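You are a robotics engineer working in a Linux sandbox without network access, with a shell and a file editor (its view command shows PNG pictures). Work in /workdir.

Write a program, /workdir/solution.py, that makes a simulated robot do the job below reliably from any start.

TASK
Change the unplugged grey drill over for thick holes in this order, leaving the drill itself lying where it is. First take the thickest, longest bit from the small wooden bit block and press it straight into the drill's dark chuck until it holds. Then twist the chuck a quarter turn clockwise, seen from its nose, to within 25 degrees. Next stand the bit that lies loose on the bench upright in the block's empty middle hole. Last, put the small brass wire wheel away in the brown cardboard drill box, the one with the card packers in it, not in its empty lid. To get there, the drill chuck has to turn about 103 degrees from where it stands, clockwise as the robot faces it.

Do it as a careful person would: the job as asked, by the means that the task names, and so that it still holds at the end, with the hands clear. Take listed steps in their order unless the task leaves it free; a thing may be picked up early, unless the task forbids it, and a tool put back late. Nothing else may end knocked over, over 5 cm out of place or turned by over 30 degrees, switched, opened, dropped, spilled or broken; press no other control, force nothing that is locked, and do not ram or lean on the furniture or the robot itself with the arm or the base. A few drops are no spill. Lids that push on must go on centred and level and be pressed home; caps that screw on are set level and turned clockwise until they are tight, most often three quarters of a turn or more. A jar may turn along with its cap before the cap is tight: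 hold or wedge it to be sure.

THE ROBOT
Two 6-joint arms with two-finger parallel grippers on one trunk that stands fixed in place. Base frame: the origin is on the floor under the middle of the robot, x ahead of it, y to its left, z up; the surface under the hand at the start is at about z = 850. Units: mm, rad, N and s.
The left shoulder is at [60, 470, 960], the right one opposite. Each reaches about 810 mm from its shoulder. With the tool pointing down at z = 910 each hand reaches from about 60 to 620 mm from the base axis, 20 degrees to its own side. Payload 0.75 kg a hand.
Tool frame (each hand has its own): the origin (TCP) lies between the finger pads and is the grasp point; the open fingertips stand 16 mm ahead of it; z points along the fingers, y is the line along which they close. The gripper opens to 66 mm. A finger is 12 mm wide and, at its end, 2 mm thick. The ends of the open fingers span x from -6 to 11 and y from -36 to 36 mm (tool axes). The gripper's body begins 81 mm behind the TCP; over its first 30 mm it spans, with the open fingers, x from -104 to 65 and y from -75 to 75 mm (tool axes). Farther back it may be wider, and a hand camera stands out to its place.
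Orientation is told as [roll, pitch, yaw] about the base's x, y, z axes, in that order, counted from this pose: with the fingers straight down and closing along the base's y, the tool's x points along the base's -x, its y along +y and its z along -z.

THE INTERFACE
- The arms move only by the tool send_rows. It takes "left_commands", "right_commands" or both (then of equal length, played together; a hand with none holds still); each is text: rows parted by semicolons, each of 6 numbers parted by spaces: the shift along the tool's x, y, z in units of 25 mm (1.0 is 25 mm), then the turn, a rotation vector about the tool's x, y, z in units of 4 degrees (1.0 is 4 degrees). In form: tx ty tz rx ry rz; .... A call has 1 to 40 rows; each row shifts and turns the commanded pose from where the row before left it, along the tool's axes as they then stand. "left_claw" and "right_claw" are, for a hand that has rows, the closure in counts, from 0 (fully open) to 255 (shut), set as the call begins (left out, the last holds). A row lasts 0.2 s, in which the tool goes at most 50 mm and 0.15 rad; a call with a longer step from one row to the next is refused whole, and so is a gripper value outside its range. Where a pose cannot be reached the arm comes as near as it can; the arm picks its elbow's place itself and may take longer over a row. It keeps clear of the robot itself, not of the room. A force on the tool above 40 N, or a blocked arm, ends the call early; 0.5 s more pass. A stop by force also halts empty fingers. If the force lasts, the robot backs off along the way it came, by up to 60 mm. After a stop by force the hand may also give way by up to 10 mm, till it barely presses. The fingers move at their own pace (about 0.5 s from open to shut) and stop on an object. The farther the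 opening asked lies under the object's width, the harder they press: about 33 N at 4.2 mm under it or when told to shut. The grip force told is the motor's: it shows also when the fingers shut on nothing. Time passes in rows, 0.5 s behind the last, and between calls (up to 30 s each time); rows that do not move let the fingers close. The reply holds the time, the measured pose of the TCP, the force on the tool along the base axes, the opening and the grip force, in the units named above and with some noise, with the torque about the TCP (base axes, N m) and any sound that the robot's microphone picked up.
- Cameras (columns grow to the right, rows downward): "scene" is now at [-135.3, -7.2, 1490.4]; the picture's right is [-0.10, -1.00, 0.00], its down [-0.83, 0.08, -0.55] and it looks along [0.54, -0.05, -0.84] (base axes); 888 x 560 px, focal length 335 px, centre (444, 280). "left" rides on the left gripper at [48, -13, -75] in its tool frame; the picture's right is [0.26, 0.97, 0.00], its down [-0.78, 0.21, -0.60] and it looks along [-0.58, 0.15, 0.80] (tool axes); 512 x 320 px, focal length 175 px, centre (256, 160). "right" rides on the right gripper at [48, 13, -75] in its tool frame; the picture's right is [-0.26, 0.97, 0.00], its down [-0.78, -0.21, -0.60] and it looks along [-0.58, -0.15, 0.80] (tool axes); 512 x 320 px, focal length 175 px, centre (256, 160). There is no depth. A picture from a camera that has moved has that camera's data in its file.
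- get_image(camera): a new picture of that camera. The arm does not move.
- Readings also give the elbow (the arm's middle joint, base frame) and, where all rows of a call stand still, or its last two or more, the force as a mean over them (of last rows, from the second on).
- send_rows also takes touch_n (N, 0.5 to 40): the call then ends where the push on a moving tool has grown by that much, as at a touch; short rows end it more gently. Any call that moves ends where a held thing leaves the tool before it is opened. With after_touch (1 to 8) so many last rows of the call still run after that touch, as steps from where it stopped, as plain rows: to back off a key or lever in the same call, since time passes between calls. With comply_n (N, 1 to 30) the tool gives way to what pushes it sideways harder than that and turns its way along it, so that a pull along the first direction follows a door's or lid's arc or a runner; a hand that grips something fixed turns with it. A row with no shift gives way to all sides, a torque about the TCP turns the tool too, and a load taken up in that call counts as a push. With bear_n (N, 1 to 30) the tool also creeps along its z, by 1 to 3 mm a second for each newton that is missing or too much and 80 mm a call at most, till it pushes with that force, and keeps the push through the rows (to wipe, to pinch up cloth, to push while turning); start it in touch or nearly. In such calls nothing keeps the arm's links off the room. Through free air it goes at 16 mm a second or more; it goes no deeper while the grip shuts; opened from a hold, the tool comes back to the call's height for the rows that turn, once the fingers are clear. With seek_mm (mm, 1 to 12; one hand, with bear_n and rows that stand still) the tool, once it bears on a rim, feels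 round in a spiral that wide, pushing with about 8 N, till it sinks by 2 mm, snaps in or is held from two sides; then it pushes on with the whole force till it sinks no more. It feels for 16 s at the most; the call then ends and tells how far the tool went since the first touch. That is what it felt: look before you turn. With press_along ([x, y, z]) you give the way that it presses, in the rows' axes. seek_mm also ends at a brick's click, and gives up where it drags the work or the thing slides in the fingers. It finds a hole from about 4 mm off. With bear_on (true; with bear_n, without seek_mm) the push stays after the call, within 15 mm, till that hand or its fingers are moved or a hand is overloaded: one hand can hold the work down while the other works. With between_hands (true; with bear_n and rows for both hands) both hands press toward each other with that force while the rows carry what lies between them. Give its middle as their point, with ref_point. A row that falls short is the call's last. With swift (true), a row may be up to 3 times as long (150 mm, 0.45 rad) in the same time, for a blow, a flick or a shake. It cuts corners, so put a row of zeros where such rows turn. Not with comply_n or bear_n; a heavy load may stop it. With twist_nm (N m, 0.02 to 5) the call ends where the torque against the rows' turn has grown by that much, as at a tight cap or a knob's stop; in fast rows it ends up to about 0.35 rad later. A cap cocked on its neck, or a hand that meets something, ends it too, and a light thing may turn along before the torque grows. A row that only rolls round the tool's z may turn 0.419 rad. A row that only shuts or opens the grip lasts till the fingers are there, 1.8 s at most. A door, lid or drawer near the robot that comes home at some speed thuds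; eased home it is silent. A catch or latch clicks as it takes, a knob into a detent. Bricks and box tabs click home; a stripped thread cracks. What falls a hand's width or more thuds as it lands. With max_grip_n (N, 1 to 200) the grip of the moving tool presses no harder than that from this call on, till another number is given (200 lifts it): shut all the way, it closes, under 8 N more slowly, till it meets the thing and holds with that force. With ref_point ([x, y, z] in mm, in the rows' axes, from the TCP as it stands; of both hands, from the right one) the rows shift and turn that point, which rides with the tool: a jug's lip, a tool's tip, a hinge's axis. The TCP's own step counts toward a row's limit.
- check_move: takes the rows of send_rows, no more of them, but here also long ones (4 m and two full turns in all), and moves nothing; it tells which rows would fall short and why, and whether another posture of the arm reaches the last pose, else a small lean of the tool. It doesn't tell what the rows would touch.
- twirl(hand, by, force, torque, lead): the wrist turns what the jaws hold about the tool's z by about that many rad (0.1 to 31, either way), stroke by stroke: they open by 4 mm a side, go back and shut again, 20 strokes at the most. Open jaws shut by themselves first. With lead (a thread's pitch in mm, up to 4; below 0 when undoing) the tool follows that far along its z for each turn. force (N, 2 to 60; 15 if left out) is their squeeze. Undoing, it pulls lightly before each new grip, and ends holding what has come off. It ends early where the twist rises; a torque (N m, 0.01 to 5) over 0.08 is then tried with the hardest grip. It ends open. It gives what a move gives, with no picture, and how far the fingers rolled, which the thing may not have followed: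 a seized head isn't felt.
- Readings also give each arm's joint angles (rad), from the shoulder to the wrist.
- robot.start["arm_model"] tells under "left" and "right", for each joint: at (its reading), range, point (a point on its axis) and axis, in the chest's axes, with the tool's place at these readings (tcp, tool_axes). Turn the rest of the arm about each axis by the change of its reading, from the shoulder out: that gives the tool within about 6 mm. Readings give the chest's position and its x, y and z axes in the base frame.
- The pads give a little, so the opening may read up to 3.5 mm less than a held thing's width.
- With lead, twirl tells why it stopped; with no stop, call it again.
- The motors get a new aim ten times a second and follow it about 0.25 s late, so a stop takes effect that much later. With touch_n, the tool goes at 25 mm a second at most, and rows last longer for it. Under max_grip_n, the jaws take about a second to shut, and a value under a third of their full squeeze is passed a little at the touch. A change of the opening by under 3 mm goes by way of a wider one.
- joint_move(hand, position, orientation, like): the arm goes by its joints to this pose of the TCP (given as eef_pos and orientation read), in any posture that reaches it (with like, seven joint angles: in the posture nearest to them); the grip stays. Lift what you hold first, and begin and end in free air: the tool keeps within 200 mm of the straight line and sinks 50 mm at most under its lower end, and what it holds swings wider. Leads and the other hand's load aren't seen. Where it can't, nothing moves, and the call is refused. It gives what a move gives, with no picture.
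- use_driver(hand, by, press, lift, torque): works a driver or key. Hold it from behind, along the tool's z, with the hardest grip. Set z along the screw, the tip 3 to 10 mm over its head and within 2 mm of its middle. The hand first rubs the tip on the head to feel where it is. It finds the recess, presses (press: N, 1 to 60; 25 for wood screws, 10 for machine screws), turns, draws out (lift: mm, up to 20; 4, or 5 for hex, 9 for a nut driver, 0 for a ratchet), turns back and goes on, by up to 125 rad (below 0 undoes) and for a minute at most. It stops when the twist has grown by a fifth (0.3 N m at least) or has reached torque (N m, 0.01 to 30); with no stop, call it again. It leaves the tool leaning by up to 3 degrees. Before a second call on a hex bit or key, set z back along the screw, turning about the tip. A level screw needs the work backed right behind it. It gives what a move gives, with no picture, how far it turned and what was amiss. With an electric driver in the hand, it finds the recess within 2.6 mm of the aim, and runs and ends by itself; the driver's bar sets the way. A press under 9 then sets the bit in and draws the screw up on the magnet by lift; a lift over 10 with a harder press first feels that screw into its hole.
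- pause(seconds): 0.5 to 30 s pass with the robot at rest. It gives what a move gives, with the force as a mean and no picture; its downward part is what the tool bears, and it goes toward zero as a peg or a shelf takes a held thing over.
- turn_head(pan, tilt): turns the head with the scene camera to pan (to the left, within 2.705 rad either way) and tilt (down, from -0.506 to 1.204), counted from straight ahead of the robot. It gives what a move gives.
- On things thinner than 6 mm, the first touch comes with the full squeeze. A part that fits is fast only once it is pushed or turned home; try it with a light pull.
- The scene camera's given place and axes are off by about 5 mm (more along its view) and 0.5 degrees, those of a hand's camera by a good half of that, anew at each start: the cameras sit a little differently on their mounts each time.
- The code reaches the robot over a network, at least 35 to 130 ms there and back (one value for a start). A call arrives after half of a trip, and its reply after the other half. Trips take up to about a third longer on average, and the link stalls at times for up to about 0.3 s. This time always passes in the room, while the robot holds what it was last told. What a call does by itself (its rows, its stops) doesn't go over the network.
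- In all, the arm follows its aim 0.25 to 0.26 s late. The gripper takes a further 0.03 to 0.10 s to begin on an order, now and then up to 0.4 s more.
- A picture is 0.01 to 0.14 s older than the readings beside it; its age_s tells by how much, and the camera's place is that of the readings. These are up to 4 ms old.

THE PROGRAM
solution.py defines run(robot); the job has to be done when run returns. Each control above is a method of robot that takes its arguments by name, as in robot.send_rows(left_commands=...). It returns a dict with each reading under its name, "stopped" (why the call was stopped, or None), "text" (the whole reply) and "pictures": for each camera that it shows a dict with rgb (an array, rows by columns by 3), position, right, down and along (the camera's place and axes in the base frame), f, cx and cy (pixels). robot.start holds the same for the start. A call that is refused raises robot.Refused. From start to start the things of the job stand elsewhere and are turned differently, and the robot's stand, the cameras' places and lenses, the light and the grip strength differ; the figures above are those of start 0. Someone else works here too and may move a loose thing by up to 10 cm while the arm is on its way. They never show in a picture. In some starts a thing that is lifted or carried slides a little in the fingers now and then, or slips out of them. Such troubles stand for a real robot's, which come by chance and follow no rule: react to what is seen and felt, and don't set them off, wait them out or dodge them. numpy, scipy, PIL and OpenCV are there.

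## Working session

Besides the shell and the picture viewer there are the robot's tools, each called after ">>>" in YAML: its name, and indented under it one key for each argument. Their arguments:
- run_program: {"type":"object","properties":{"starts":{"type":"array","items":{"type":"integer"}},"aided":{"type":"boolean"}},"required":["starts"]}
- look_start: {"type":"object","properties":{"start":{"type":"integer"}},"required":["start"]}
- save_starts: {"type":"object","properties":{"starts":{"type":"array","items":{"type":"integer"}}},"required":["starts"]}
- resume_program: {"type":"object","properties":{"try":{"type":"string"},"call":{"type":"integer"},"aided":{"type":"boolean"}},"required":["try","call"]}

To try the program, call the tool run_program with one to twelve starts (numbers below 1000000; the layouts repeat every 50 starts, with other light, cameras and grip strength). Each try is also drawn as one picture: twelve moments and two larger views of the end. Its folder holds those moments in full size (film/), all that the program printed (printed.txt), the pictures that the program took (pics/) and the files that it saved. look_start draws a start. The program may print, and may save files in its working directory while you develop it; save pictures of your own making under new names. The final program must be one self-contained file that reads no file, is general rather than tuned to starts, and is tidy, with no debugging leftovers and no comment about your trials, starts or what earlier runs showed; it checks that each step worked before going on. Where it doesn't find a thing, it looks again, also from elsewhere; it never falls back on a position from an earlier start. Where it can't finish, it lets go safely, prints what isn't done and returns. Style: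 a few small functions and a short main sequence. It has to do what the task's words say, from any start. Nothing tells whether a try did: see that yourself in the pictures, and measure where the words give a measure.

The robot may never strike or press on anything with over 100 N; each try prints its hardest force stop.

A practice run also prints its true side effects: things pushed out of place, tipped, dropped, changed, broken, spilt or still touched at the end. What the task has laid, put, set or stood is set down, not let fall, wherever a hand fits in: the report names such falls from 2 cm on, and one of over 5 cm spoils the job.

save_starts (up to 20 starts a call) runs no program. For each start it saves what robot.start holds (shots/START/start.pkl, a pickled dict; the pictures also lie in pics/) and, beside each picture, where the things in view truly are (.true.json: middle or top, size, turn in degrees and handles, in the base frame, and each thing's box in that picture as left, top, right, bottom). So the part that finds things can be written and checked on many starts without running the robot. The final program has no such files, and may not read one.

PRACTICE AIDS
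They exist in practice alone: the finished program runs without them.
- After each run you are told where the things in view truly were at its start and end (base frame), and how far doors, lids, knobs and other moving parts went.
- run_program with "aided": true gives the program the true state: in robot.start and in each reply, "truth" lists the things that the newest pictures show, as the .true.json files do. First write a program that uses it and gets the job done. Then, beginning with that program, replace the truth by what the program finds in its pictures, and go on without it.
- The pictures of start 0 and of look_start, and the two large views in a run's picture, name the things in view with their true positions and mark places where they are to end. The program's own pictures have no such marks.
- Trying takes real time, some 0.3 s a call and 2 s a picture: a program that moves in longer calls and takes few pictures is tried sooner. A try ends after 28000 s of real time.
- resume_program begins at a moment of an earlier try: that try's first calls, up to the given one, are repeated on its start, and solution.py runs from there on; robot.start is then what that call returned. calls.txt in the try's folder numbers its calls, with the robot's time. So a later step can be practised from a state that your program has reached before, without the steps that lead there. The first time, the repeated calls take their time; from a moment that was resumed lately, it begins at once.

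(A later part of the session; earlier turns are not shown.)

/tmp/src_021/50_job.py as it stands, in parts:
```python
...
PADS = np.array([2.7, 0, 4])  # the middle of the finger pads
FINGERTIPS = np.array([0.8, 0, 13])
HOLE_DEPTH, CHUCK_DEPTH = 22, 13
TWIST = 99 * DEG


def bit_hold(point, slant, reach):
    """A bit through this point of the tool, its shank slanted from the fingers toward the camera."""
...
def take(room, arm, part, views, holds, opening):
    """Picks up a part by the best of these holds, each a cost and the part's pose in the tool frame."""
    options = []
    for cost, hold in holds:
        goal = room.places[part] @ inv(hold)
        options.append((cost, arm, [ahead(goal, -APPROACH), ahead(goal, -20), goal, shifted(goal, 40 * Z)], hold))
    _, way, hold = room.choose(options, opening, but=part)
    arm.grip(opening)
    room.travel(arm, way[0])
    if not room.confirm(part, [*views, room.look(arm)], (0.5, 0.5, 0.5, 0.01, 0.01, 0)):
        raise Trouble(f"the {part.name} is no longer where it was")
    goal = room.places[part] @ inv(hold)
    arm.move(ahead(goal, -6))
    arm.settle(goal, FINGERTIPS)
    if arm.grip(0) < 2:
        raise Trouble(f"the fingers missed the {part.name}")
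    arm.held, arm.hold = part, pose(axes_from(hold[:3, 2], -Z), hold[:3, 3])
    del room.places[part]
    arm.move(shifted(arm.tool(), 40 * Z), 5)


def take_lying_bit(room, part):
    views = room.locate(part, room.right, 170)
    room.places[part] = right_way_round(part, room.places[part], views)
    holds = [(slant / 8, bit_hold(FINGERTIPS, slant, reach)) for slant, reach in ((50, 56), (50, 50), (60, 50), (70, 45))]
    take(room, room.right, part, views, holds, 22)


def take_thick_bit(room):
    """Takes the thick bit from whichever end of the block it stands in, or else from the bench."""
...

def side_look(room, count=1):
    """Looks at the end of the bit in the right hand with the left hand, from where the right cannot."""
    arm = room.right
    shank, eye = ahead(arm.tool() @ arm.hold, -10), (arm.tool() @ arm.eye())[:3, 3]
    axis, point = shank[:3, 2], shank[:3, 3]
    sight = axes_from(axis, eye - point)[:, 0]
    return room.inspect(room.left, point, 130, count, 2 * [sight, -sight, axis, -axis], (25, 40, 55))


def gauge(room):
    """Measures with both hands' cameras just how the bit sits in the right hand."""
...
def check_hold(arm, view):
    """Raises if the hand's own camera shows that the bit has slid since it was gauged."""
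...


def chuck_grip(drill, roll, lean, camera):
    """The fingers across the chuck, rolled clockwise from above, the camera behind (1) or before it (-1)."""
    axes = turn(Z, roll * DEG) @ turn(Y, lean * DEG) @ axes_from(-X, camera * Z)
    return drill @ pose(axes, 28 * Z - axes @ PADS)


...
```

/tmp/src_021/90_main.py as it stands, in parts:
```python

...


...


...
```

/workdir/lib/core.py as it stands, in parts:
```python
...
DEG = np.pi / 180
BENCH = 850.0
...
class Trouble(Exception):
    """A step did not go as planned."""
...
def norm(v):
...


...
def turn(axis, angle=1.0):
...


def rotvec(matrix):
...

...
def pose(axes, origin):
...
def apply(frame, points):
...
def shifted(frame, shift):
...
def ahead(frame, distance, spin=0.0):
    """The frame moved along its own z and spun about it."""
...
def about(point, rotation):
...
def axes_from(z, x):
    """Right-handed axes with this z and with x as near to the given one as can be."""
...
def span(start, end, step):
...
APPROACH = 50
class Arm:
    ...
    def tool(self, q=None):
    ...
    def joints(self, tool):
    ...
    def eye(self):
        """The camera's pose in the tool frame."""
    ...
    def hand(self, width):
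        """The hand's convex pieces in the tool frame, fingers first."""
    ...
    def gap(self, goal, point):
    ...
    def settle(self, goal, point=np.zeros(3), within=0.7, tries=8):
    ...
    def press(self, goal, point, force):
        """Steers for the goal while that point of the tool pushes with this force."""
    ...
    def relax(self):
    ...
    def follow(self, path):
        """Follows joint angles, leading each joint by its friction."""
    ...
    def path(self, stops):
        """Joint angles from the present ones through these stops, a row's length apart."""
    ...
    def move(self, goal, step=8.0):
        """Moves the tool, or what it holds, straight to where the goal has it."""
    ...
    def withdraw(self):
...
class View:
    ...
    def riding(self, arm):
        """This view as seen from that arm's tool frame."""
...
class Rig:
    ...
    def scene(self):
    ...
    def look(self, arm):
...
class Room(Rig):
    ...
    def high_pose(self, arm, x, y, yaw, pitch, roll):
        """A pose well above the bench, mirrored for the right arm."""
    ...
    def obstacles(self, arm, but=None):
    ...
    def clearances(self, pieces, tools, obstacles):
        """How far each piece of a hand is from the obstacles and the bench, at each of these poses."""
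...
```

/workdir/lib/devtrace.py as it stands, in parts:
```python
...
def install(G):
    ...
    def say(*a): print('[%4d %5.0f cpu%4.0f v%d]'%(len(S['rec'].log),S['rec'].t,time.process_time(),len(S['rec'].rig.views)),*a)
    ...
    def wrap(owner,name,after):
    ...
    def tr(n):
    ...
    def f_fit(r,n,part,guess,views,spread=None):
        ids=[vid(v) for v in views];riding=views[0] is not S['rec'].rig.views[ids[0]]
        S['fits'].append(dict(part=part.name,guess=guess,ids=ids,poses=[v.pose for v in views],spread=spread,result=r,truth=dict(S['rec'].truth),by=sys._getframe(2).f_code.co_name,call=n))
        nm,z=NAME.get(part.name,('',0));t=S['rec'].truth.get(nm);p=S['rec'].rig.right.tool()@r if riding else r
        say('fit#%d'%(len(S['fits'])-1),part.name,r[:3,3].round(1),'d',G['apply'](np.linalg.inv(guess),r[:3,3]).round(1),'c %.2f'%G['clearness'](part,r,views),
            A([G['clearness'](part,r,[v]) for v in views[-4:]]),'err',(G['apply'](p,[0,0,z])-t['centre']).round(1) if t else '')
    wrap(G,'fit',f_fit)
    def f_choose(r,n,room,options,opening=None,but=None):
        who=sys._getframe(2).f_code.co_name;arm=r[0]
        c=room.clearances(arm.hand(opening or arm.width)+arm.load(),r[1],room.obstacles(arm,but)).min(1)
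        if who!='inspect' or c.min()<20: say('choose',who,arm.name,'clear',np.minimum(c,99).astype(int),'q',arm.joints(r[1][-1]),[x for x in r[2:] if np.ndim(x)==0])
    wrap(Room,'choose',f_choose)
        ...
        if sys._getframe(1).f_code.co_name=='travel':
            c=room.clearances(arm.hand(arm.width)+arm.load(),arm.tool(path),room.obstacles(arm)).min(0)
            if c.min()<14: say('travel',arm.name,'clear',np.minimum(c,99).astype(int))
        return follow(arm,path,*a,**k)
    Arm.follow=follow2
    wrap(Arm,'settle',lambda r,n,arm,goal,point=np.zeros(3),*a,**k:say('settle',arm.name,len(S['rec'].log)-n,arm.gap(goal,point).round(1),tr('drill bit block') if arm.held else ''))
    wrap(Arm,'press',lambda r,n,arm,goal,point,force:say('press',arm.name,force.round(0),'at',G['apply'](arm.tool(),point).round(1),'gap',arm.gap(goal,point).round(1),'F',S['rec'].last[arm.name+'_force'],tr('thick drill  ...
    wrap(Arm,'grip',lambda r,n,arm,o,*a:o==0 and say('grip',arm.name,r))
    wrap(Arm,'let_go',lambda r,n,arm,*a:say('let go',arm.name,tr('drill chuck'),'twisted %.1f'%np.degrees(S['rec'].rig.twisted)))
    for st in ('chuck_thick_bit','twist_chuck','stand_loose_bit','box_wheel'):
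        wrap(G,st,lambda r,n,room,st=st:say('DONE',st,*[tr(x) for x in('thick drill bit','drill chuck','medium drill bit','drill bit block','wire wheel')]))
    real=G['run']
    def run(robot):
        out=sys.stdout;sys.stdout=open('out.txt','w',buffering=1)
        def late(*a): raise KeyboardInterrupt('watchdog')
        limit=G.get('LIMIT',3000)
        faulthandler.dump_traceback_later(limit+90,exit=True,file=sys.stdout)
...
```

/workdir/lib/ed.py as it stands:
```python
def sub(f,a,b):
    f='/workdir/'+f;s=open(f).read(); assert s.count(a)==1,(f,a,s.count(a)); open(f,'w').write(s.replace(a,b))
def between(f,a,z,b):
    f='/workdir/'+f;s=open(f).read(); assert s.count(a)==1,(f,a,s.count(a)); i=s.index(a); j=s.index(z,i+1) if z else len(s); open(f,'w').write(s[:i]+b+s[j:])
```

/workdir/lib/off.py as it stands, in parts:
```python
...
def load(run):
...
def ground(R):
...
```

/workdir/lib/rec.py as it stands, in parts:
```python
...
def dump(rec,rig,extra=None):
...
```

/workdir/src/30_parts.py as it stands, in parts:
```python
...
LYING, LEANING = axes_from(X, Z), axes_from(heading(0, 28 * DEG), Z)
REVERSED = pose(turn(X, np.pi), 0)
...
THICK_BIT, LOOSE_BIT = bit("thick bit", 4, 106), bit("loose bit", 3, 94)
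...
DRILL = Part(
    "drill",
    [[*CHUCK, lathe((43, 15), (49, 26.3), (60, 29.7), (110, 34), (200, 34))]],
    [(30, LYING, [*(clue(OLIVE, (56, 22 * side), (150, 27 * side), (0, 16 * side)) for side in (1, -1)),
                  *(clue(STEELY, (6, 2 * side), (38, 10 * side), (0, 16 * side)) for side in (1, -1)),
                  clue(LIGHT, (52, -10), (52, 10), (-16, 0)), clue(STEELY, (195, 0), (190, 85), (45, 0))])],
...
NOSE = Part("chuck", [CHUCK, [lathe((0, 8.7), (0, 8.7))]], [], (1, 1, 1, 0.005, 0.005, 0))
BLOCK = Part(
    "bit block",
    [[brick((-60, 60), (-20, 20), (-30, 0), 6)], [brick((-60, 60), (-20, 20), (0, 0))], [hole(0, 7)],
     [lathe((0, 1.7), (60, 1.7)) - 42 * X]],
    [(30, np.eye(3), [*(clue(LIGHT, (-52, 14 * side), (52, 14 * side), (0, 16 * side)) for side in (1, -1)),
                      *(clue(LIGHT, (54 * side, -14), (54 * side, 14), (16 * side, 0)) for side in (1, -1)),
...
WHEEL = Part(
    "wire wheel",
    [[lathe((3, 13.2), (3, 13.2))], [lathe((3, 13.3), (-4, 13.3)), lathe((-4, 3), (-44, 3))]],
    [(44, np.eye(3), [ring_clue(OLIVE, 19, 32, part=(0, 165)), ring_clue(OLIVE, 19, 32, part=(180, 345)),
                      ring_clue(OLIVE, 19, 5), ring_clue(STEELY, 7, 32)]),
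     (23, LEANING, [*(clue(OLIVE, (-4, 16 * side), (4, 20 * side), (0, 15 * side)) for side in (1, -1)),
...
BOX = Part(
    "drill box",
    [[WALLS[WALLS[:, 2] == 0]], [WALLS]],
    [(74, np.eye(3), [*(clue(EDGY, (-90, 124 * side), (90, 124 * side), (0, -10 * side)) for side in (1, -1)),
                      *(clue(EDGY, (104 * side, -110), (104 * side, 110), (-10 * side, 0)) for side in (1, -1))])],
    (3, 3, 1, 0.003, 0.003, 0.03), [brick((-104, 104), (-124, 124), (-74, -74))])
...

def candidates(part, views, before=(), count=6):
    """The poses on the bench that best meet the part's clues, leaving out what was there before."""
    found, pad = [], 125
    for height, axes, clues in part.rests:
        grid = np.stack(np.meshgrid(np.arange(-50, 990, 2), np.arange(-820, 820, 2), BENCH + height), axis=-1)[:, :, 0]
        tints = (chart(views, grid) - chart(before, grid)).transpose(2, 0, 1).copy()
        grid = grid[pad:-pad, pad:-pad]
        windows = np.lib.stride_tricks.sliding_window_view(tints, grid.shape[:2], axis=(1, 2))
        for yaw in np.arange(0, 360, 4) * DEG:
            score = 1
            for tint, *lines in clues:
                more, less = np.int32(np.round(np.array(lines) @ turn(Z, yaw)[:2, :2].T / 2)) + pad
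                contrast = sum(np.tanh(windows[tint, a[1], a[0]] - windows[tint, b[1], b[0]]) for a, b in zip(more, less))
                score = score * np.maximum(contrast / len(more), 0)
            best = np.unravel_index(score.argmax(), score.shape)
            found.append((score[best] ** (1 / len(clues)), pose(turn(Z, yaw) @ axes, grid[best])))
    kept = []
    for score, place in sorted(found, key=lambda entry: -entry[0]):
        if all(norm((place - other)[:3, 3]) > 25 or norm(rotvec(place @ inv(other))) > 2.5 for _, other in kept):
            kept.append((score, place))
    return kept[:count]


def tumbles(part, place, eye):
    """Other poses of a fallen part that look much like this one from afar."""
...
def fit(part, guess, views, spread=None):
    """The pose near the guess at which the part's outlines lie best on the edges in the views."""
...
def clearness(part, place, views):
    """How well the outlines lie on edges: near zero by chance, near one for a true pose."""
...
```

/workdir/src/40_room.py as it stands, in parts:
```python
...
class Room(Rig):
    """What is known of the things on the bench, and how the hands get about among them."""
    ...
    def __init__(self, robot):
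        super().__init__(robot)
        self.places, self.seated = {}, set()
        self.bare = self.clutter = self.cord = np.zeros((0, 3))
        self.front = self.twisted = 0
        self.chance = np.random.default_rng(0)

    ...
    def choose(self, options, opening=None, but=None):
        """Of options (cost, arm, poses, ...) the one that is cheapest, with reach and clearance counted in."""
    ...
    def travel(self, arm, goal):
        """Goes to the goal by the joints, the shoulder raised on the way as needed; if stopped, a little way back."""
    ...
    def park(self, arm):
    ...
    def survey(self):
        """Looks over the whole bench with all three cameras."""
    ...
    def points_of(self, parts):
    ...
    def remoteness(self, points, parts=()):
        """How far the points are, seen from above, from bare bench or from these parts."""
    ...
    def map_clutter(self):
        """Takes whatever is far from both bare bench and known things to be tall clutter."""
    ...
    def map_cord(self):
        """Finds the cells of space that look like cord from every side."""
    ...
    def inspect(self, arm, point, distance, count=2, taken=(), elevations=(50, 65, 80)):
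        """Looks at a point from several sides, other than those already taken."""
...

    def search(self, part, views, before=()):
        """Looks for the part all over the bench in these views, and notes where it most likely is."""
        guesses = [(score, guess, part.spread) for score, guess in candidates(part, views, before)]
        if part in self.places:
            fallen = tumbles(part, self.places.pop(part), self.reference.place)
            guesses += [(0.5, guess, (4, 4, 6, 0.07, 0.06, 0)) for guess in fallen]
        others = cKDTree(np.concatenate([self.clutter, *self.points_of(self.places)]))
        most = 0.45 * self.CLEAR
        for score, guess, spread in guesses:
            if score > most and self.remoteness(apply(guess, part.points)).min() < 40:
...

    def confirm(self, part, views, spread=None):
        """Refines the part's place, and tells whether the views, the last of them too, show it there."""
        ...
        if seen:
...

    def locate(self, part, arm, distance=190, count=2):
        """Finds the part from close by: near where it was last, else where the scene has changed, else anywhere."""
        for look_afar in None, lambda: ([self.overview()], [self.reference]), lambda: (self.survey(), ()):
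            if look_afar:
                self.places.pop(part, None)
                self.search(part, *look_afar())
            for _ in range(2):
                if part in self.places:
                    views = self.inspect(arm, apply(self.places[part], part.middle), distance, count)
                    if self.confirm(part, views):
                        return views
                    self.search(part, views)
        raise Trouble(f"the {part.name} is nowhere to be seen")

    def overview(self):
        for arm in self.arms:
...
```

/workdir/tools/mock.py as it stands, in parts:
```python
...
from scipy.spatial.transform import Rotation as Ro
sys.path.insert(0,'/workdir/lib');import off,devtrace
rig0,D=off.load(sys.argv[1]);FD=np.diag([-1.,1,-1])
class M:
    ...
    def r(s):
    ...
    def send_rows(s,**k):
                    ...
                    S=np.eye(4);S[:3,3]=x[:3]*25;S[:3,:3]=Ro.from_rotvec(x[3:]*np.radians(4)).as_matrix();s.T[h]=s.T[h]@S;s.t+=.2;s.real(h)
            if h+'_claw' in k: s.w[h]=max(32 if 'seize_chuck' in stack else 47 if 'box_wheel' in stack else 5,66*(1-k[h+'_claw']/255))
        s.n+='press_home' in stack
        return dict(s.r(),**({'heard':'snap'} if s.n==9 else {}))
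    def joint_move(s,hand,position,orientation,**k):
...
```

View /workdir/view/a.png

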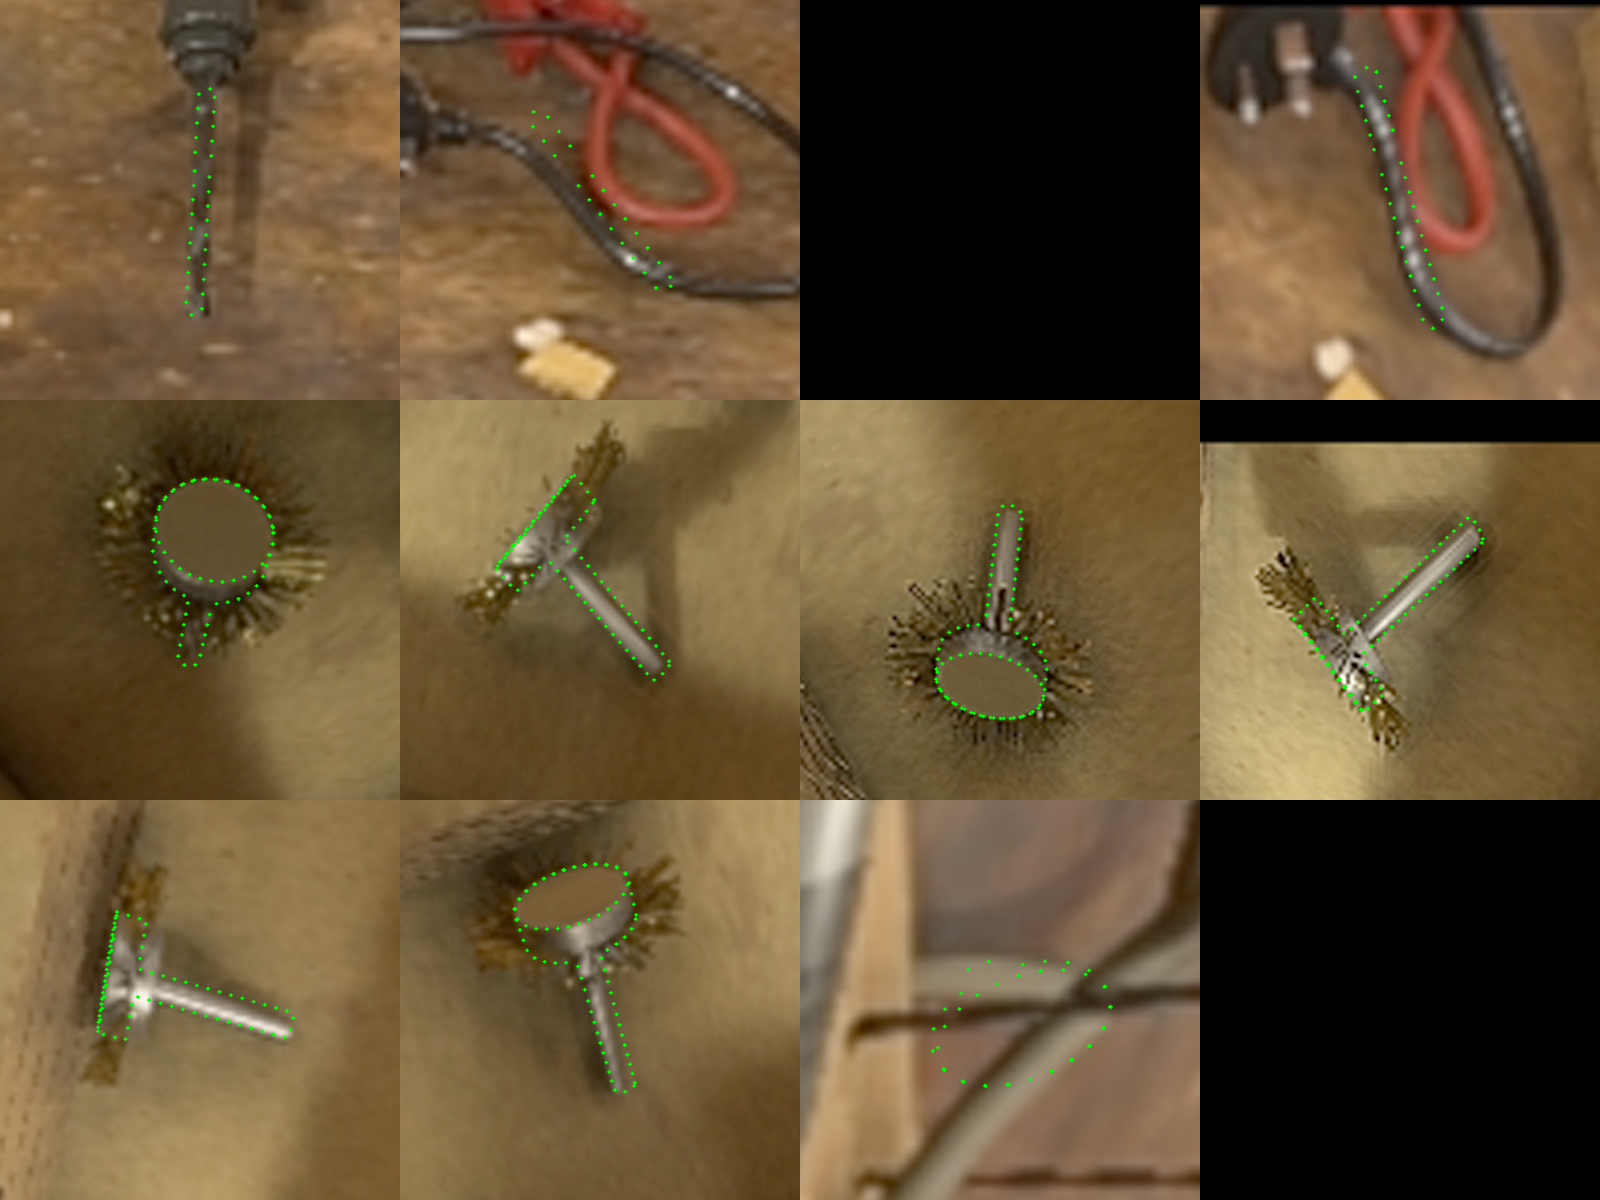

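```bash
cd /workdir; cat > /tmp/e.py <<'E'
import sys;sys.path.insert(0,'/workdir/lib')
from ed import *
f='src/30_parts.py'
sub(f,'''def candidates(part, views, before=(), count=6):
    """The poses on the bench that best meet the part's clues, leaving out what was there before."""
    found, pad = [], 125
''','''def candidates(part, views, before=(), near=None, count=6):
    """The poses on the bench that best meet the part's clues, leaving out what was there before."""
    found, pad = [], 125
    low, high = ((200, -570), (740, 570)) if near is None else (near[:2] - 170, near[:2] + 170)
    xs, ys = (np.arange(first - 2 * pad, last + 2 * pad, 2) for first, last in zip(low, high))
''')
sub(f,'np.meshgrid(np.arange(-50, 990, 2), np.arange(-820, 820, 2), BENCH + height)','np.meshgrid(xs, ys, BENCH + height)')
f='src/40_room.py'
sub(f,'self.places, self.seated = {}, set()','self.places, self.seated, self.before = {}, set(), None')
between(f,'    def search(self, part, views, before=()):','    def confirm(','''    def search(self, part, views, guesses, spread=None):
        """Notes the part at the place that these views show best, of guesses that come with a score."""
        self.places.pop(part, None)
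        others = cKDTree(np.concatenate([self.clutter, *self.points_of(self.places)]))
        most = 0.45 * self.CLEAR
        for score, guess in guesses:
            if score > most and self.remoteness(apply(guess, part.points), [BOX]).min() < 40:
                place = fit(part, guess, views, spread)
                score *= clearness(part, place, views)
                if score > most and np.median(others.query(apply(place, part.points))[0]) > 3:
                    most, self.places[part] = score, place
        return part in self.places

    def search_near(self, part, views):
        """Looks for the part round its last place, be it moved or fallen."""
        last = self.places[part]
        spot = apply(last, part.middle)
        if self.search(part, views, candidates(part, views, near=spot)) and self.confirm(part, views):
            return
        fallen = [(0.7, guess) for guess in tumbles(part, last, self.reference.place)]
        fallen += [(score, guess) for view in views for score, place in candidates(part, [view], near=spot)
                   for guess in tumbles(part, place, view.place)]
        self.search(part, views, fallen, (4, 4, 6, 0.07, 0.06, 0))

''')
between(f,'    def locate(','    def overview(','''    def locate(self, part, arm, distance=190, count=2):
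        """Finds the part from close by: near where it was last, else where the scene has changed, else anywhere."""
        for attempt in range(6):
            if attempt in (2, 4):
                views, before = ([self.overview()], [self.before]) if attempt == 2 else (self.survey(), [])
                self.search(part, views, candidates(part, views, before))
            if part in self.places:
                views = self.inspect(arm, apply(self.places[part], part.middle), distance, count)
                if self.confirm(part, views):
                    return views
                if attempt % 2 == 0:
                    self.search_near(part, views)
        raise Trouble(f"the {part.name} is nowhere to be seen")

''')
f='src/50_job.py'
sub(f,'''TWIST = 99 * DEG
''','''TWIST = 99 * DEG
TWIST_GRIP, TWIST_SINK = 8, 0
SEATS = {THICK_BIT: (DRILL, ahead(np.eye(4), CHUCK_DEPTH)), LOOSE_BIT: (BLOCK, ahead(REVERSED, HOLE_DEPTH))}
''')
sub(f,'arm.settle(goal, FINGERTIPS)','arm.settle(goal, FINGERTIPS, 0.7, 6)')
sub(f,'''def take_lying_bit(''','''def set_down(room, arm, spots):
    """Lays what the hand holds on its side at the best of these spots."""
    part, options = arm.held, []
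    height, axes, _ = part.rests[-1]
    for spot, yaw in product(spots, range(0, 360, 15)):
        goal = pose(turn(Z, yaw * DEG) @ axes, spot + height * Z) @ inv(arm.hold)
        options.append((room.chance.random(), arm, [shifted(goal, 100 * Z), shifted(goal, 50 * Z), goal, ahead(goal, -APPROACH)]))
    opening = min(arm.width + 18, 66)
    _, (above, _, goal, _) = room.choose(options, opening)
    room.travel(arm, above)
    arm.move(shifted(goal, 6 * Z))
    arm.settle(goal, PADS, 1, 3)
    if norm(arm.gap(goal, PADS)) > 8:
        raise Trouble(f"something is in the way of the {part.name}")
    room.places[part] = goal @ arm.hold
    arm.grip(opening)
    arm.withdraw()


def take_lying_bit(''')
between(f,'def chuck_grip(',None,'''def check_seated(room, part):
    """Makes sure by sight that a bit sits at full depth in its holder."""
    holder, seat = SEATS[part]
    room.places[part] = room.places[holder] @ seat
    for _ in range(3):
        views = room.inspect(room.right, apply(room.places[part], -28 * Z), 190)
        if not room.confirm(holder, views):
            del room.places[part]
            views = room.locate(holder, room.right, 230)
        room.places[part] = room.places[holder] @ seat
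        if room.confirm(part, views, (0.5, 0.5, 2, 0.025, 0.025, 0)):
            return
    room.seated.remove(part)
    raise Trouble(f"the {part.name} does not sit in the {holder.name}")


def press_home(room, roll):
    """Presses the bit in ever harder till it snaps, the left camera watching that the drill stays."""
    arm, tip, chuck = room.right, room.right.hold[:3, 3], room.places[DRILL]
    room.sounds, depth, force = "", -1, 0
    while force < (22 if depth > 5 else 7) and depth < CHUCK_DEPTH + 12:
        arm.press(ahead(chuck, depth + 2, roll) @ inv(arm.hold), tip, force * chuck[:3, 2])
        before, depth = depth, apply(inv(chuck) @ arm.tool(), tip)[2]
        force += 2 if depth < before + 0.7 else 0.2
        if "snap" in room.sounds:
            break
        room.confirm(DRILL, [room.look(room.left)], (0.2, 1.5, 1.5, 0.01, 0.003, 0))
        if (inv(chuck) @ room.places[DRILL])[2, 3] > 5:
            break
    if "snap" not in room.sounds:
        raise Trouble("the thick bit did not go home in the chuck")


def insert_thick_bit(room):
    """Lines the bit in the right hand up with the chuck, presses it home and lets go."""
    arm = room.right
    views = room.locate(DRILL, room.left, 240, 1)
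    room.park(room.left)

    def before_chuck(distance, roll):
        return ahead(room.places[DRILL], -distance, roll) @ inv(arm.hold)

    _, way, roll = room.choose([((roll - 0.5) ** 2, arm, [before_chuck(d, roll) for d in (25, 10, -CHUCK_DEPTH)], roll)
                                for roll in np.arange(0, 50, 5) * DEG])
    room.travel(arm, shifted(way[0], 20 * Z))
    if not room.confirm(DRILL, views + gauge(room), (1, 2, 2, 0.01, 0.01, 0)):
        raise Trouble("the drill is no longer where it was")
    arm.move(before_chuck(12, roll))
    arm.settle(before_chuck(8, roll), arm.hold[:3, 3], 1.5)
    arm.relax()
    close = [*side_look(room), room.look(arm)]
    check_hold(arm, close[1])
    room.places[DRILL] = fit(NOSE, room.places[DRILL], close)
    if clearness(NOSE, room.places[DRILL], close) < room.CLEAR:
        raise Trouble("the drill is no longer where it was")
    arm.hold = fit(THICK_BIT, arm.hold, [view.riding(arm) for view in close], (0.7, 0.7, 1, 0.01, 0.01, 0))
    arm.settle(before_chuck(1, roll), arm.hold[:3, 3], 0.6, 12)
    press_home(room, roll)
    room.seated.add(THICK_BIT)
    arm.grip(28)
    room.park(room.left)
    arm.withdraw()


def chuck_grip(drill, roll, lean, camera):
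    """The fingers across the chuck, rolled clockwise from above, the camera behind (1) or before it (-1)."""
    axes = turn(Z, roll * DEG) @ turn(Y, lean * DEG) @ axes_from(-X, camera * Z)
    return drill @ pose(axes, 28 * Z - axes @ PADS)


def plan_stroke(room):
    """The grip on the chuck and the angle of the longest handy stroke toward the whole twist."""
    rest, options = (TWIST - room.twisted) / DEG, []
    for strokes, first, lean, camera in product(range(1, max(round(rest / 25), 1) + 1), range(-55, 40, 10), (5, 20), (1, -1)):
        last = first + rest / strokes
        if last < 60:
            grips = [chuck_grip(room.places[DRILL], roll, lean, camera) for roll in np.linspace(first, last, 3)]
            tools = [ahead(grips[0], -APPROACH), *grips, ahead(grips[-1], -APPROACH)]
            options.append((2 * strokes + abs(first + last) / 100, room.right, tools, (first, lean, camera), (last - first) * DEG))
    return room.choose(options, 50)[2:]


def twist_stroke(room):
    arm = room.right
    grip, angle = plan_stroke(room)
    arm.grip(50)
    room.travel(arm, ahead(chuck_grip(room.places[DRILL], *grip), -APPROACH))
    if not room.confirm(DRILL, [room.look(arm)], (0.3, 3, 3, 0.03, 0.003, 0)):
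        return check_seated(room, THICK_BIT)
    drill = room.places[DRILL]
    arm.move(ahead(chuck_grip(drill, *grip), -3))
    arm.settle(chuck_grip(drill, *grip), PADS, 1.2, 4)
    if not 28 < arm.grip(0, TWIST_GRIP) < 37:
        raise Trouble("the fingers missed the chuck")
    start = arm.tool()
    arc = np.array([about(drill[:3, 3], turn(drill[:3, 2], part)) @ shifted(start, -TWIST_SINK * Z) for part in span(0, angle, 0.05)[1:]])
    try:
        arm.follow(arm.joints(arc))
    finally:
        room.twisted += rotvec(arm.tool() @ inv(start)) @ drill[:3, 2]
    arm.grip(50)
    arm.withdraw()


def at_hole(room, way, depth, forward, lean, aside=0):
    """The tool pose for the bit leaning to a corner of the middle hole, by the lowest point of its end."""
    corner, spin = way
    lowest = ahead(room.places[BLOCK], 0, corner) @ pose(turn(Y, lean * DEG), (forward, aside, -depth))
    return ahead(lowest @ shifted(REVERSED, -LOOSE_BIT.radius * X), 0, spin) @ inv(room.right.hold)


def dip_into_hole(room, way, aside):
    """Dips the edge of the leaning bit into the hole and draws it to the corner, which centres it."""
    arm, tip = room.right, room.right.hold[:3, 3]
    arm.move(at_hole(room, way, -9, 1.5, 20, aside))
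    arm.settle(at_hole(room, way, -6, 1.5, 20, aside), tip, 1.5)
    view = room.look(arm)
    check_hold(arm, view)
    if not room.confirm(BLOCK, [view], (1.5, 1.5, 0.1, 0.001, 0.001, 0.02)):
        raise Trouble("the block is no longer where it was")
    arm.settle(at_hole(room, way, -2, 1.5, 20, aside), tip, 0.6, 10)
    for depth, forward in (1.8, 1.5), (2.2, 3), (2.6, 5), (3, 6.5), (5, 6.5):
        arm.settle(at_hole(room, way, depth, forward, 20, aside), tip, 0.8, 2)
    return arm.gap(at_hole(room, way, 3.3, 6.5, 20, aside), tip)[2] > 0


def insert_loose_bit(room):
    """Brings the bit in the right hand to the bottom of the middle hole and lets go."""
    arm = room.right
    shown = [(z / 50, arm, [ahead(pose(LYING, (room.front + x, y, BENCH + z)), 0, 30 * DEG) @ inv(arm.hold)])
             for x, y, z in product((120, 160), (-200, -140, -80), (50, 90, 130))]
    room.travel(arm, room.choose(shown)[1][0])
    gauge(room)
    room.park(room.left)
    room.locate(BLOCK, arm, 230)
    options = []
    for corner, spin in product(range(0, 360, 15), (90, -90)):  # the fingers hold the bit stiffly only crosswise
        way = corner * DEG, spin * DEG
        tools = [at_hole(room, way, *stop) for stop in ((-35, 0, 20), (4, 6, 20), (HOLE_DEPTH - 3, 6.5, 0))]
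        options.append(((corner % 90 - 45) ** 2 / 300, arm, [*tools, ahead(tools[-1], -APPROACH)], way))
    _, tools, way = room.choose(options, 20)
    room.travel(arm, tools[0])
    aside = next((aside for aside in (0, 1.2, -1.2) if dip_into_hole(room, way, aside)), None)
    if aside is None:
        raise Trouble("the loose bit does not find the hole")
    for depth in 9, HOLE_DEPTH - 3:
        goal = at_hole(room, way, depth, 6.5, 0, aside)
        arm.move(goal, 6)
        arm.settle(goal, arm.hold[:3, 3], 2, 3)
        if arm.gap(goal, arm.hold[:3, 3])[2] < -4:
            raise Trouble("the loose bit does not sink into the hole")
    room.seated.add(LOOSE_BIT)
    arm.grip(20)
    arm.withdraw()
''')
open('/workdir/src/90_main.py','w').write('''

# ------------------------------------------------------------------- steps

def look_round(room):
    """look over the bench"""
    views = room.survey()
    for part in DRILL, BLOCK, LOOSE_BIT, WHEEL, BOX:
        room.search(part, views, candidates(part, views))
    room.map_clutter()
    room.map_cord()


def chuck_thick_bit(room):
    """press the thick bit into the chuck"""
    if THICK_BIT not in room.seated:
        if room.right.held is not THICK_BIT:
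            take_thick_bit(room)
        insert_thick_bit(room)
    check_seated(room, THICK_BIT)


def twist_chuck(room):
    """twist the chuck a quarter turn"""
    for _ in range(8):
        if room.twisted > TWIST - 6 * DEG:
            return check_seated(room, THICK_BIT)
        twist_stroke(room)
    raise Trouble("the chuck does not turn")


def stand_loose_bit(room):
    """stand the loose bit in the block's middle hole"""
    if LOOSE_BIT not in room.seated:
        if room.right.held is not LOOSE_BIT:
            take_lying_bit(room, LOOSE_BIT)
        insert_loose_bit(room)
    check_seated(room, LOOSE_BIT)
    room.park(room.right)


def box_wheel(room):
    """put the wire wheel in the drill box"""
    arm = room.left
    for _ in range(2):
        if arm.held is not WHEEL:
            views = room.locate(WHEEL, arm)
            if in_box(room, WHEEL):
                return
            take_wheel(room, views)
        room.locate(BOX, arm, 280)
        box = room.places[BOX]
        set_down(room, arm, [apply(box, (-np.sign(box[0, 0]) * x, y, -71)) for x in (28, 45) for y in (-30, 0, 30)])
    raise Trouble("the wire wheel is not in the box")


def clear_hands(room):
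    """get the hands clear"""
    for arm in room.arms:
        if arm.held:
            set_down(room, arm, room.chance.choice(room.bare[room.bare[:, 0] > room.front + 100], 25))
        room.park(arm)


def back_off(room, arm):
    """Frees a hand from whatever it touches. What it still holds it keeps; what it lost is sought under it."""
    if arm.held and arm.width < 2:
        place, (height, axes, _) = arm.tool() @ arm.hold, arm.held.rests[-1]
        room.places[arm.held] = pose(turn(Z, np.arctan2(*place[1::-1, 2])) @ axes, (*place[:2, 3], BENCH + height))
        arm.grip(20)
    if arm.tool()[2, 3] > BENCH + 120:
        return
    if not arm.held:
        arm.grip(min(arm.width + 20, 66))
        arm.withdraw()
        return
    if arm.held in SEATS:
        arm.move(ahead(arm.tool() @ arm.hold, -20) @ inv(arm.hold), 4)
    arm.move(shifted(arm.tool(), 30 * Z))


def attempt(step, room, times=6):
    for count in range(times):
        try:
            for arm in room.arms if count else ():
                back_off(room, arm)
            step(room)
            room.before = room.scene()
            return True
        except Trouble as trouble:
            print(f"Trying to {step.__doc__}: {trouble}")
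    return False


def run(robot):
    room = Room(robot)
    steps = [look_round, chuck_thick_bit, twist_chuck, stand_loose_bit, box_wheel]
    while steps and attempt(steps[0], room):
        steps.pop(0)
    if not attempt(clear_hands, room):
        steps.append(clear_hands)
    print("Not done: " + "; ".join(step.__doc__ for step in steps) if steps else "The job is done.")
''')
sub('src/90_main.py','''        if arm.held:
            set_down''','''        back_off(room, arm)
        if arm.held:
            set_down''')
sub(f,'def side_look(','''def take_wheel(room, views):
    """Takes the wheel by its rim, the fingers slanted so that they point down when it lies on its side."""
    holds = [(cost, pose(turn(Y, slant * DEG), PADS) @ ahead(REVERSED, 0, spin * DEG))
             for slant, cost in ((-60, 1), (-40, 0), (45, 1), (60, 0)) for spin in range(0, 360, 20)]
    take(room, room.left, WHEEL, views, holds, 66)


def in_box(room, part):
    return BOX in room.places and all(np.abs((inv(room.places[BOX]) @ room.places[part])[:2, 3]) < (100, 120))


def side_look(''')
f='lib/devtrace.py'
sub(f,"wrap(Arm,'let_go',lambda r,n,arm,*a:say('let go',arm.name,tr('drill chuck'),","wrap(Arm,'withdraw',lambda r,n,arm,*a:say('let go',arm.name,tr('drill chuck'),tr('electric drill'),")
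sub(f,"        nm,z=NAME.get(part.name","        if S['fits'][-1]['by']=='search': S['fits'].pop();return\n        nm,z=NAME.get(part.name")
sub(f,"    def f_choose(","""    def f_search(r,n,room,part,views,guesses,spread=None):
        if r: f_fit(room.places[part],n,part,room.places[part],views,spread)
        else: say('search',part.name,'nothing of',len(guesses))
    wrap(Room,'search',f_search)
    def f_choose(""")
sub(f,"[x for x in r[2:] if np.ndim(x)==0])","*[np.round(x,2) for x in r[2:] if np.ndim(x)<2])")
sub('tools/mock.py',"'seize_chuck' in stack","'twist_stroke' in stack")
E
python3 /tmp/e.py; tools/build.sh; (timeout 280 python3 tools/mock.py 021_start4; grep -vE "fit#|settle|press" /tmp/mock/out.txt | cut -c1-170)
```

```text
[  60    73 cpu  19 v34] choose take right clear [ 1 11 15 16 93 99 68 99] q [ 0.79  0.44  1.66 -1.04  0.59  1.48]
[  67    86 cpu  20 v35] grip right 5
[  72    97 cpu  20 v36] choose insert_thick_bit right clear [20 22 38 49 47 26 99 99  4] q [ 1.13  0.66  1.52 -0.96  0.61 -1.11] 0.35
[  86   125 cpu  23 v39] choose inspect left clear [18 31 34 49 99 99 99 99] q [-0.76  0.98  0.71 -0.66  1.32  1.63]
[ 118   148 cpu  24 v49] let go left drill [437 -21 883] 1.1  electric [544  13 877] 0.0 11 twisted 0.0
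[ 124   159 cpu  24 v50] choose insert_thick_bit right clear [20 22 38 49 47 26 99 99  4] q [ 1.13  0.66  1.52 -0.96  0.61 -1.11] 0.35
[ 138   180 cpu  26 v53] choose inspect left clear [18 31 34 49 99 99 99 99] q [-0.76  0.98  0.71 -0.66  1.32  1.63]
   [call 145 heard: snap]
   [call 146 heard: snap]
   [call 147 heard: snap]
   [call 148 heard: snap]
[ 148   199 cpu  27 v55] let go right drill [437 -21 883] 1.1  electric [544  13 877] 0.0 11 twisted 0.0
   [call 149 heard: snap]
   [call 152 heard: snap]
[ 154   205 cpu  28 v57] DONE chuck_thick_bit thick [ 556 -127  911] 27.0 0 drill [437 -21 883] 1.1  medium [ 366 -230  853] -90.0 90 drill [ 519 -146  865] 27.0 0 wire [
[ 155   205 cpu  28 v58] choose plan_stroke right clear [ 9  1 21  2 18 42 37 99] q [ 0.88  0.64  1.25 -0.05  0.78 -2.12] [-5 20  1] 0.43
   [call 156 heard: snap]
[ 156   206 cpu  29 v58] travel right clear [99 99 99 99 99 99 99 99 99 99 99 99 40 20  8]
   [call 157 heard: snap]
   [call 160 heard: snap]
   [call 162 heard: snap]
[ 162   215 cpu  29 v59] grip right 32
   [call 163 heard: snap]
   [call 164 heard: snap]
   [call 165 heard: snap]
[ 165   221 cpu  29 v59] let go right drill [437 -21 883] 1.1  electric [544  13 877] 0.0 11 twisted 24.8
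[ 165   221 cpu  29 v59] choose plan_stroke right clear [ 9  1 21  2 18 42 37 99] q [ 0.88  0.64  1.25 -0.05  0.78 -2.12] [-5 20  1] 0.43
   [call 166 heard: snap]
[ 166   222 cpu  30 v59] travel right clear [14 27 41 20  8]
   [call 167 heard: snap]
   [call 170 heard: snap]
   [call 172 heard: snap]
[ 172   228 cpu  30 v60] grip right 32
   [call 173 heard: snap]
   [call 174 heard: snap]
   [call 175 heard: snap]
[ 175   234 cpu  30 v60] let go right drill [437 -21 883] 1.1  electric [544  13 877] 0.0 11 twisted 49.5
[ 175   234 cpu  31 v60] choose plan_stroke right clear [ 9  1 21  2 18 42 37 99] q [ 0.88  0.64  1.25 -0.05  0.78 -2.12] [-5 20  1] 0.43
   [call 176 heard: snap]
[ 176   235 cpu  32 v60] travel right clear [14 27 41 20  8]
   [call 177 heard: snap]
   [call 180 heard: snap]
   [call 182 heard: snap]
[ 182   241 cpu  32 v61] grip right 32
   [call 183 heard: snap]
   [call 184 heard: snap]
   [call 185 heard: snap]
[ 185   247 cpu  32 v61] let go right drill [437 -21 883] 1.1  electric [544  13 877] 0.0 11 twisted 74.3
[ 185   247 cpu  32 v61] choose plan_stroke right clear [ 9  1 21  2 18 42 37 99] q [ 0.88  0.64  1.25 -0.05  0.78 -2.12] [-5 20  1] 0.43
   [call 186 heard: snap]
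[ 186   249 cpu  33 v61] travel right clear [14 27 41 20  8]
   [call 187 heard: snap]
   [call 190 heard: snap]
   [call 192 heard: snap]
[ 192   255 cpu  33 v62] grip right 32
   [call 193 heard: snap]
   [call 194 heard: snap]
   [call 195 heard: snap]
[ 195   261 cpu  33 v62] let go right drill [437 -21 883] 1.1  electric [544  13 877] 0.0 11 twisted 99.0
[ 195   261 cpu  34 v62] travel right clear [13 40 99 99 99 99 99]
   [call 196 heard: snap]
   [call 199 heard: snap]
[ 201   268 cpu  34 v64] DONE twist_chuck thick [ 556 -127  911] 27.0 0 drill [437 -21 883] 1.1  medium [ 366 -230  853] -90.0 90 drill [ 519 -146  865] 27.0 0 wire [395 
   [call 203 heard: snap]
   [call 206 heard: snap]
[ 208   277 cpu  34 v67] choose take right clear [ 0  0 38 38 79 52 99 99] q [ 0.77  0.27  1.87 -0.3   0.79 -2.14]
   [call 209 heard: snap]
   [call 210 heard: snap]
   [call 213 heard: snap]
   [call 216 heard: snap]
[ 216   287 cpu  35 v68] grip right 5
   [call 217 heard: snap]
[ 217   290 cpu  35 v68] choose insert_loose_bit right clear [84 88 99 99 99 99 99 99 87] q [ 0.87  0.36  1.67  0.12  0.51 -2.22]
   [call 218 heard: snap]
   [call 222 heard: snap]
   [call 225 heard: snap]
   [call 228 heard: snap]
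   [call 229 heard: snap]
   [call 232 heard: snap]
[ 234   314 cpu  36 v73] choose insert_loose_bit right clear [12  1 11  4 19 99  9 70  0] q [ 0.88  0.53  1.91 -2.04  0.76  2.49] [ 4.45 -1.57]
[ 234   314 cpu  37 v73] travel right clear [99 99 99 99 99 99 99 99 99 99 99 99 99 99 99 99 99 99 99 99 99 99 47 24  2]
   [call 235 heard: snap]
   [call 236 heard: snap]
   [call 248 heard: snap]
   [call 249 heard: snap]
   [call 250 heard: snap]
   [call 251 heard: snap]
[ 251   337 cpu  37 v74] let go right drill [437 -21 883] 1.1  electric [544  13 877] 0.0 11 twisted 99.0
   [call 252 heard: snap]
   [call 255 heard: snap]
   [call 258 heard: snap]
[ 258   351 cpu  39 v76] DONE stand_loose_bit thick [ 556 -127  911] 27.0 0 drill [437 -21 883] 1.1  medium [ 366 -230  853] -90.0 90 drill [ 519 -146  865] 27.0 0 wire [
   [call 260 heard: snap]
   [call 263 heard: snap]
[ 265   363 cpu  39 v79] choose take left clear [18 21 42 31 85 36 99 99] q [-1.13  0.69  1.25  0.81  1.21  1.39]
   [call 266 heard: snap]
   [call 267 heard: snap]
   [call 270 heard: snap]
   [call 272 heard: snap]
[ 272   372 cpu  39 v80] grip left 47
   [call 273 heard: snap]
   [call 274 heard: snap]
   [call 277 heard: snap]
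[ 279   381 cpu  40 v82] choose set_down left clear [13 13 26 20 22 99 12 99  3] q [-0.39  0.83  0.91  0.24  1.04 -0.43]
   [call 280 heard: snap]
   [call 281 heard: snap]
   [call 283 heard: snap]
   [call 284 heard: snap]
[ 284   393 cpu  40 v82] let go left drill [437 -21 883] 1.1  electric [544  13 877] 0.0 11 twisted 99.0
   [call 285 heard: snap]
   [call 288 heard: snap]
[ 290   401 cpu  40 v84] DONE box_wheel thick [ 556 -127  911] 27.0 0 drill [437 -21 883] 1.1  medium [ 366 -230  853] -90.0 90 drill [ 519 -146  865] 27.0 0 wire [395  9
   [call 292 heard: snap]
   [call 293 heard: snap]
The job is done.
[ 294   406 cpu  40 v86] END real 36 s
```

```bash
cd /workdir; python3 - <<'E'
import sys;sys.path.insert(0,'/workdir/lib')
from ed import *
sub('tools/mock.py',"if s.n==9 else","if s.n==6 and 'press_home' in stack else")
E
cat >> lib/off.py <<'E'
def surveyed(run):
    import os
    R,D=load(run);ground(R);f=f'/tmp/surveyed_{run}.pkl';P=(DRILL,BLOCK,LOOSE_BIT,WHEEL,BOX)
    if not os.path.exists(f):
        A=R.views;V=R.views=A[:15]
        for p in P:R.search(p,V,candidates(p,V))
        R.map_clutter();R.map_cord();R.views=A
        pickle.dump(([R.places[p] for p in P],R.clutter,R.cord),open(f,'wb'))
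    pl,R.clutter,R.cord=pickle.load(open(f,'rb'));R.places=dict(zip(P,pl))
    for a in R.arms:a.q=a.joints(R.high_pose(a,*R.PARK));a.width=66
    return R,D
E
cat > /tmp/t.py <<'E'
import sys,time;sys.path.insert(0,'/workdir/lib')
from off import *
for run in '020_start0 021_start16 020_start2 021_start4'.split():
    R,D=surveyed(run);a=R.right;ob=R.obstacles(a);print(run)
    for lean,cam in ((5,1),(20,1),(35,1),(5,-1),(20,-1)):
        s=''
        for roll in range(-50,61,15):
            T=ahead(chuck_grip(R.places[DRILL],roll,lean,cam),-4);q=a.joints(T);c=R.clearances(a.hand(45),T[None],ob)[:,0]
            m=np.minimum(q-a.limits[:,0],a.limits[:,1]-q)
            s+='%4d:%5.2f(%d) %2d %2d |'%(roll,m.min(),m.argmin(),c[:4].min(),min(99,c[4:].min()))
        print('%2d %2d'%(lean,cam),s)
E
timeout 550 python3 /tmp/t.py
```

```text
020_start0
 5  1  -50:-0.53(4)  2 19 | -35:-0.34(4)  5 40 | -20: 0.15(4)  6 39 |  -5: 0.57(4)  6 41 |  10: 0.68(4)  6 43 |  25: 0.28(4)  6 44 |  40:-0.12(4)  4 38 |  55: 0.06(4)  1  9 |
20  1  -50:-0.43(4)  1  8 | -35:-0.29(2)  5 35 | -20: 0.26(4)  6 46 |  -5: 0.59(1)  6 54 |  10: 0.65(4)  6 52 |  25: 0.30(4)  6 43 |  40: 0.04(4)  3 26 |  55: 0.19(4)  1  0 |
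35  1  -50:-0.31(4)  1 -4 | -35: 0.02(4)  5  5 | -20: 0.33(4)  6 11 |  -5: 0.57(1)  6 17 |  10: 0.70(1)  6 15 |  25: 0.50(4)  6  9 |  40: 0.38(4)  3  3 |  55: 0.47(4) -2 -12 |
 5 -1  -50:-0.52(4)  2  1 | -35:-0.34(4)  5  1 | -20: 0.14(4)  6  1 |  -5: 0.57(4)  6  6 |  10: 0.68(4)  6 23 |  25: 0.28(4)  6 44 |  40:-0.11(4)  4 39 |  55: 0.06(4)  1 10 |
20 -1  -50:-0.43(4)  1 10 | -35:-0.29(2)  5 18 | -20: 0.25(4)  6 18 |  -5: 0.59(1)  6 27 |  10: 0.66(4)  6 42 |  25: 0.30(4)  6 54 |  40: 0.03(4)  3 28 |  55: 0.18(4)  1  1 |
021_start16
 5  1  -50:-0.50(4)  2 19 | -35:-0.31(2)  5 10 | -20:-0.31(2)  6  2 |  -5:-0.28(2)  6  2 |  10: 0.47(1)  6  9 |  25: 0.40(4)  6 24 |  40:-0.03(4)  4 28 |  55:-0.13(4)  1 10 |
20  1  -50:-0.41(4)  1  8 | -35:-0.31(2)  5 29 | -20:-0.31(2)  6 21 |  -5: 0.08(2)  6 22 |  10: 0.47(1)  6 22 |  25: 0.42(4)  6 41 |  40: 0.08(4)  3 27 |  55: 0.05(4)  1  0 |
35  1  -50:-0.31(2)  2 -4 | -35:-0.31(2)  5  6 | -20:-0.31(2)  6 12 |  -5: 0.21(2)  6 18 |  10: 0.43(1)  6 16 |  25: 0.55(1)  6 10 |  40: 0.38(4)  3  4 |  55: 0.37(4) -1 -11 |
 5 -1  -50:-0.49(4)  2  1 | -35:-0.31(2)  5  2 | -20:-0.31(2)  6  1 |  -5:-0.31(2)  6  0 |  10: 0.46(1)  6 13 |  25: 0.41(4)  6 19 |  40:-0.02(4)  4 24 |  55:-0.13(4)  1 11 |
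20 -1  -50:-0.40(4)  1 10 | -35:-0.31(2)  5  6 | -20:-0.31(2)  6  1 |  -5: 0.06(2)  6  2 |  10: 0.47(1)  6 13 |  25: 0.41(4)  6 43 |  40: 0.07(4)  3 29 |  55: 0.04(4)  1  2 |
020_start2
 5  1  -50:-0.38(4)  0 27 | -35:-0.30(2)  2 44 | -20:-0.30(2)  6 87 |  -5: 0.29(2)  6 99 |  10: 0.57(1)  6 99 |  25: 0.51(4)  6 45 |  40: 0.13(5)  6 17 |  55: 0.30(4)  6  1 |
20  1  -50:-0.30(2)  0 21 | -35:-0.30(2)  1 48 | -20: 0.17(2)  4 67 |  -5: 0.50(1)  6 76 |  10: 0.59(4)  6 73 |  25: 0.23(4)  6 42 |  40:-0.08(4)  6 15 |  55: 0.04(4)  2  1 |
35  1  -50:-0.30(2)  0  9 | -35: 0.16(2)  0 27 | -20: 0.40(1)  1 32 |  -5: 0.57(1)  6 38 |  10: 0.47(4)  6 36 |  25: 0.15(4)  6 30 |  40:-0.11(4)  4 18 |  55: 0.06(4)  1  2 |
 5 -1  -50:-0.37(4)  0 25 | -35:-0.30(2)  1 42 | -20:-0.30(2)  6 87 |  -5: 0.26(2)  6 99 |  10: 0.56(1)  6 99 |  25: 0.52(4)  6 45 |  40: 0.30(4)  6 16 |  55: 0.31(4)  6  1 |
20 -1  -50:-0.30(2)  1 22 | -35:-0.30(2)  1 50 | -20: 0.13(2)  4 76 |  -5: 0.49(1)  6 92 |  10: 0.60(4)  6 89 |  25: 0.24(4)  6 42 |  40:-0.07(4)  6 16 |  55: 0.04(4)  1  0 |
021_start4
 5  1  -50:-0.36(4)  0  2 | -35:-0.30(2)  0  9 | -20:-0.30(2)  6 27 |  -5:-0.09(2)  6 24 |  10: 0.46(1)  0 25 |  25: 0.57(5)  1 30 |  40: 0.16(5)  1  9 |  55: 0.25(5)  2  1 |
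20  1  -50:-0.30(2)  0  0 | -35:-0.30(2)  0  3 | -20:-0.30(2)  6 25 |  -5: 0.40(2)  6 22 |  10: 0.58(1)  1 23 |  25: 0.29(4)  1 28 |  40: 0.00(4)  1 14 |  55: 0.06(4)  1  1 |
35  1  -50:-0.30(2)  0  1 | -35:-0.30(2)  0  4 | -20: 0.32(1)  2 20 |  -5: 0.49(1)  6 23 |  10: 0.48(4)  1 24 |  25: 0.15(4)  0 29 |  40:-0.15(4)  0 17 |  55: 0.01(3)  1  2 |
 5 -1  -50:-0.35(4)  0  2 | -35:-0.30(2)  0 12 | -20:-0.30(2)  6 27 |  -5:-0.30(2)  6 24 |  10: 0.44(2)  0 25 |  25: 0.58(1)  0 30 |  40: 0.39(4)  1  9 |  55: 0.37(4)  2  1 |
20 -1  -50:-0.30(2)  0  1 | -35:-0.30(2)  0  4 | -20:-0.30(2)  6 25 |  -5: 0.37(2)  6 22 |  10: 0.57(1)  1 22 |  25: 0.31(4)  1 27 |  40: 0.02(4)  1 16 |  55: 0.06(4)  1  0 |
```

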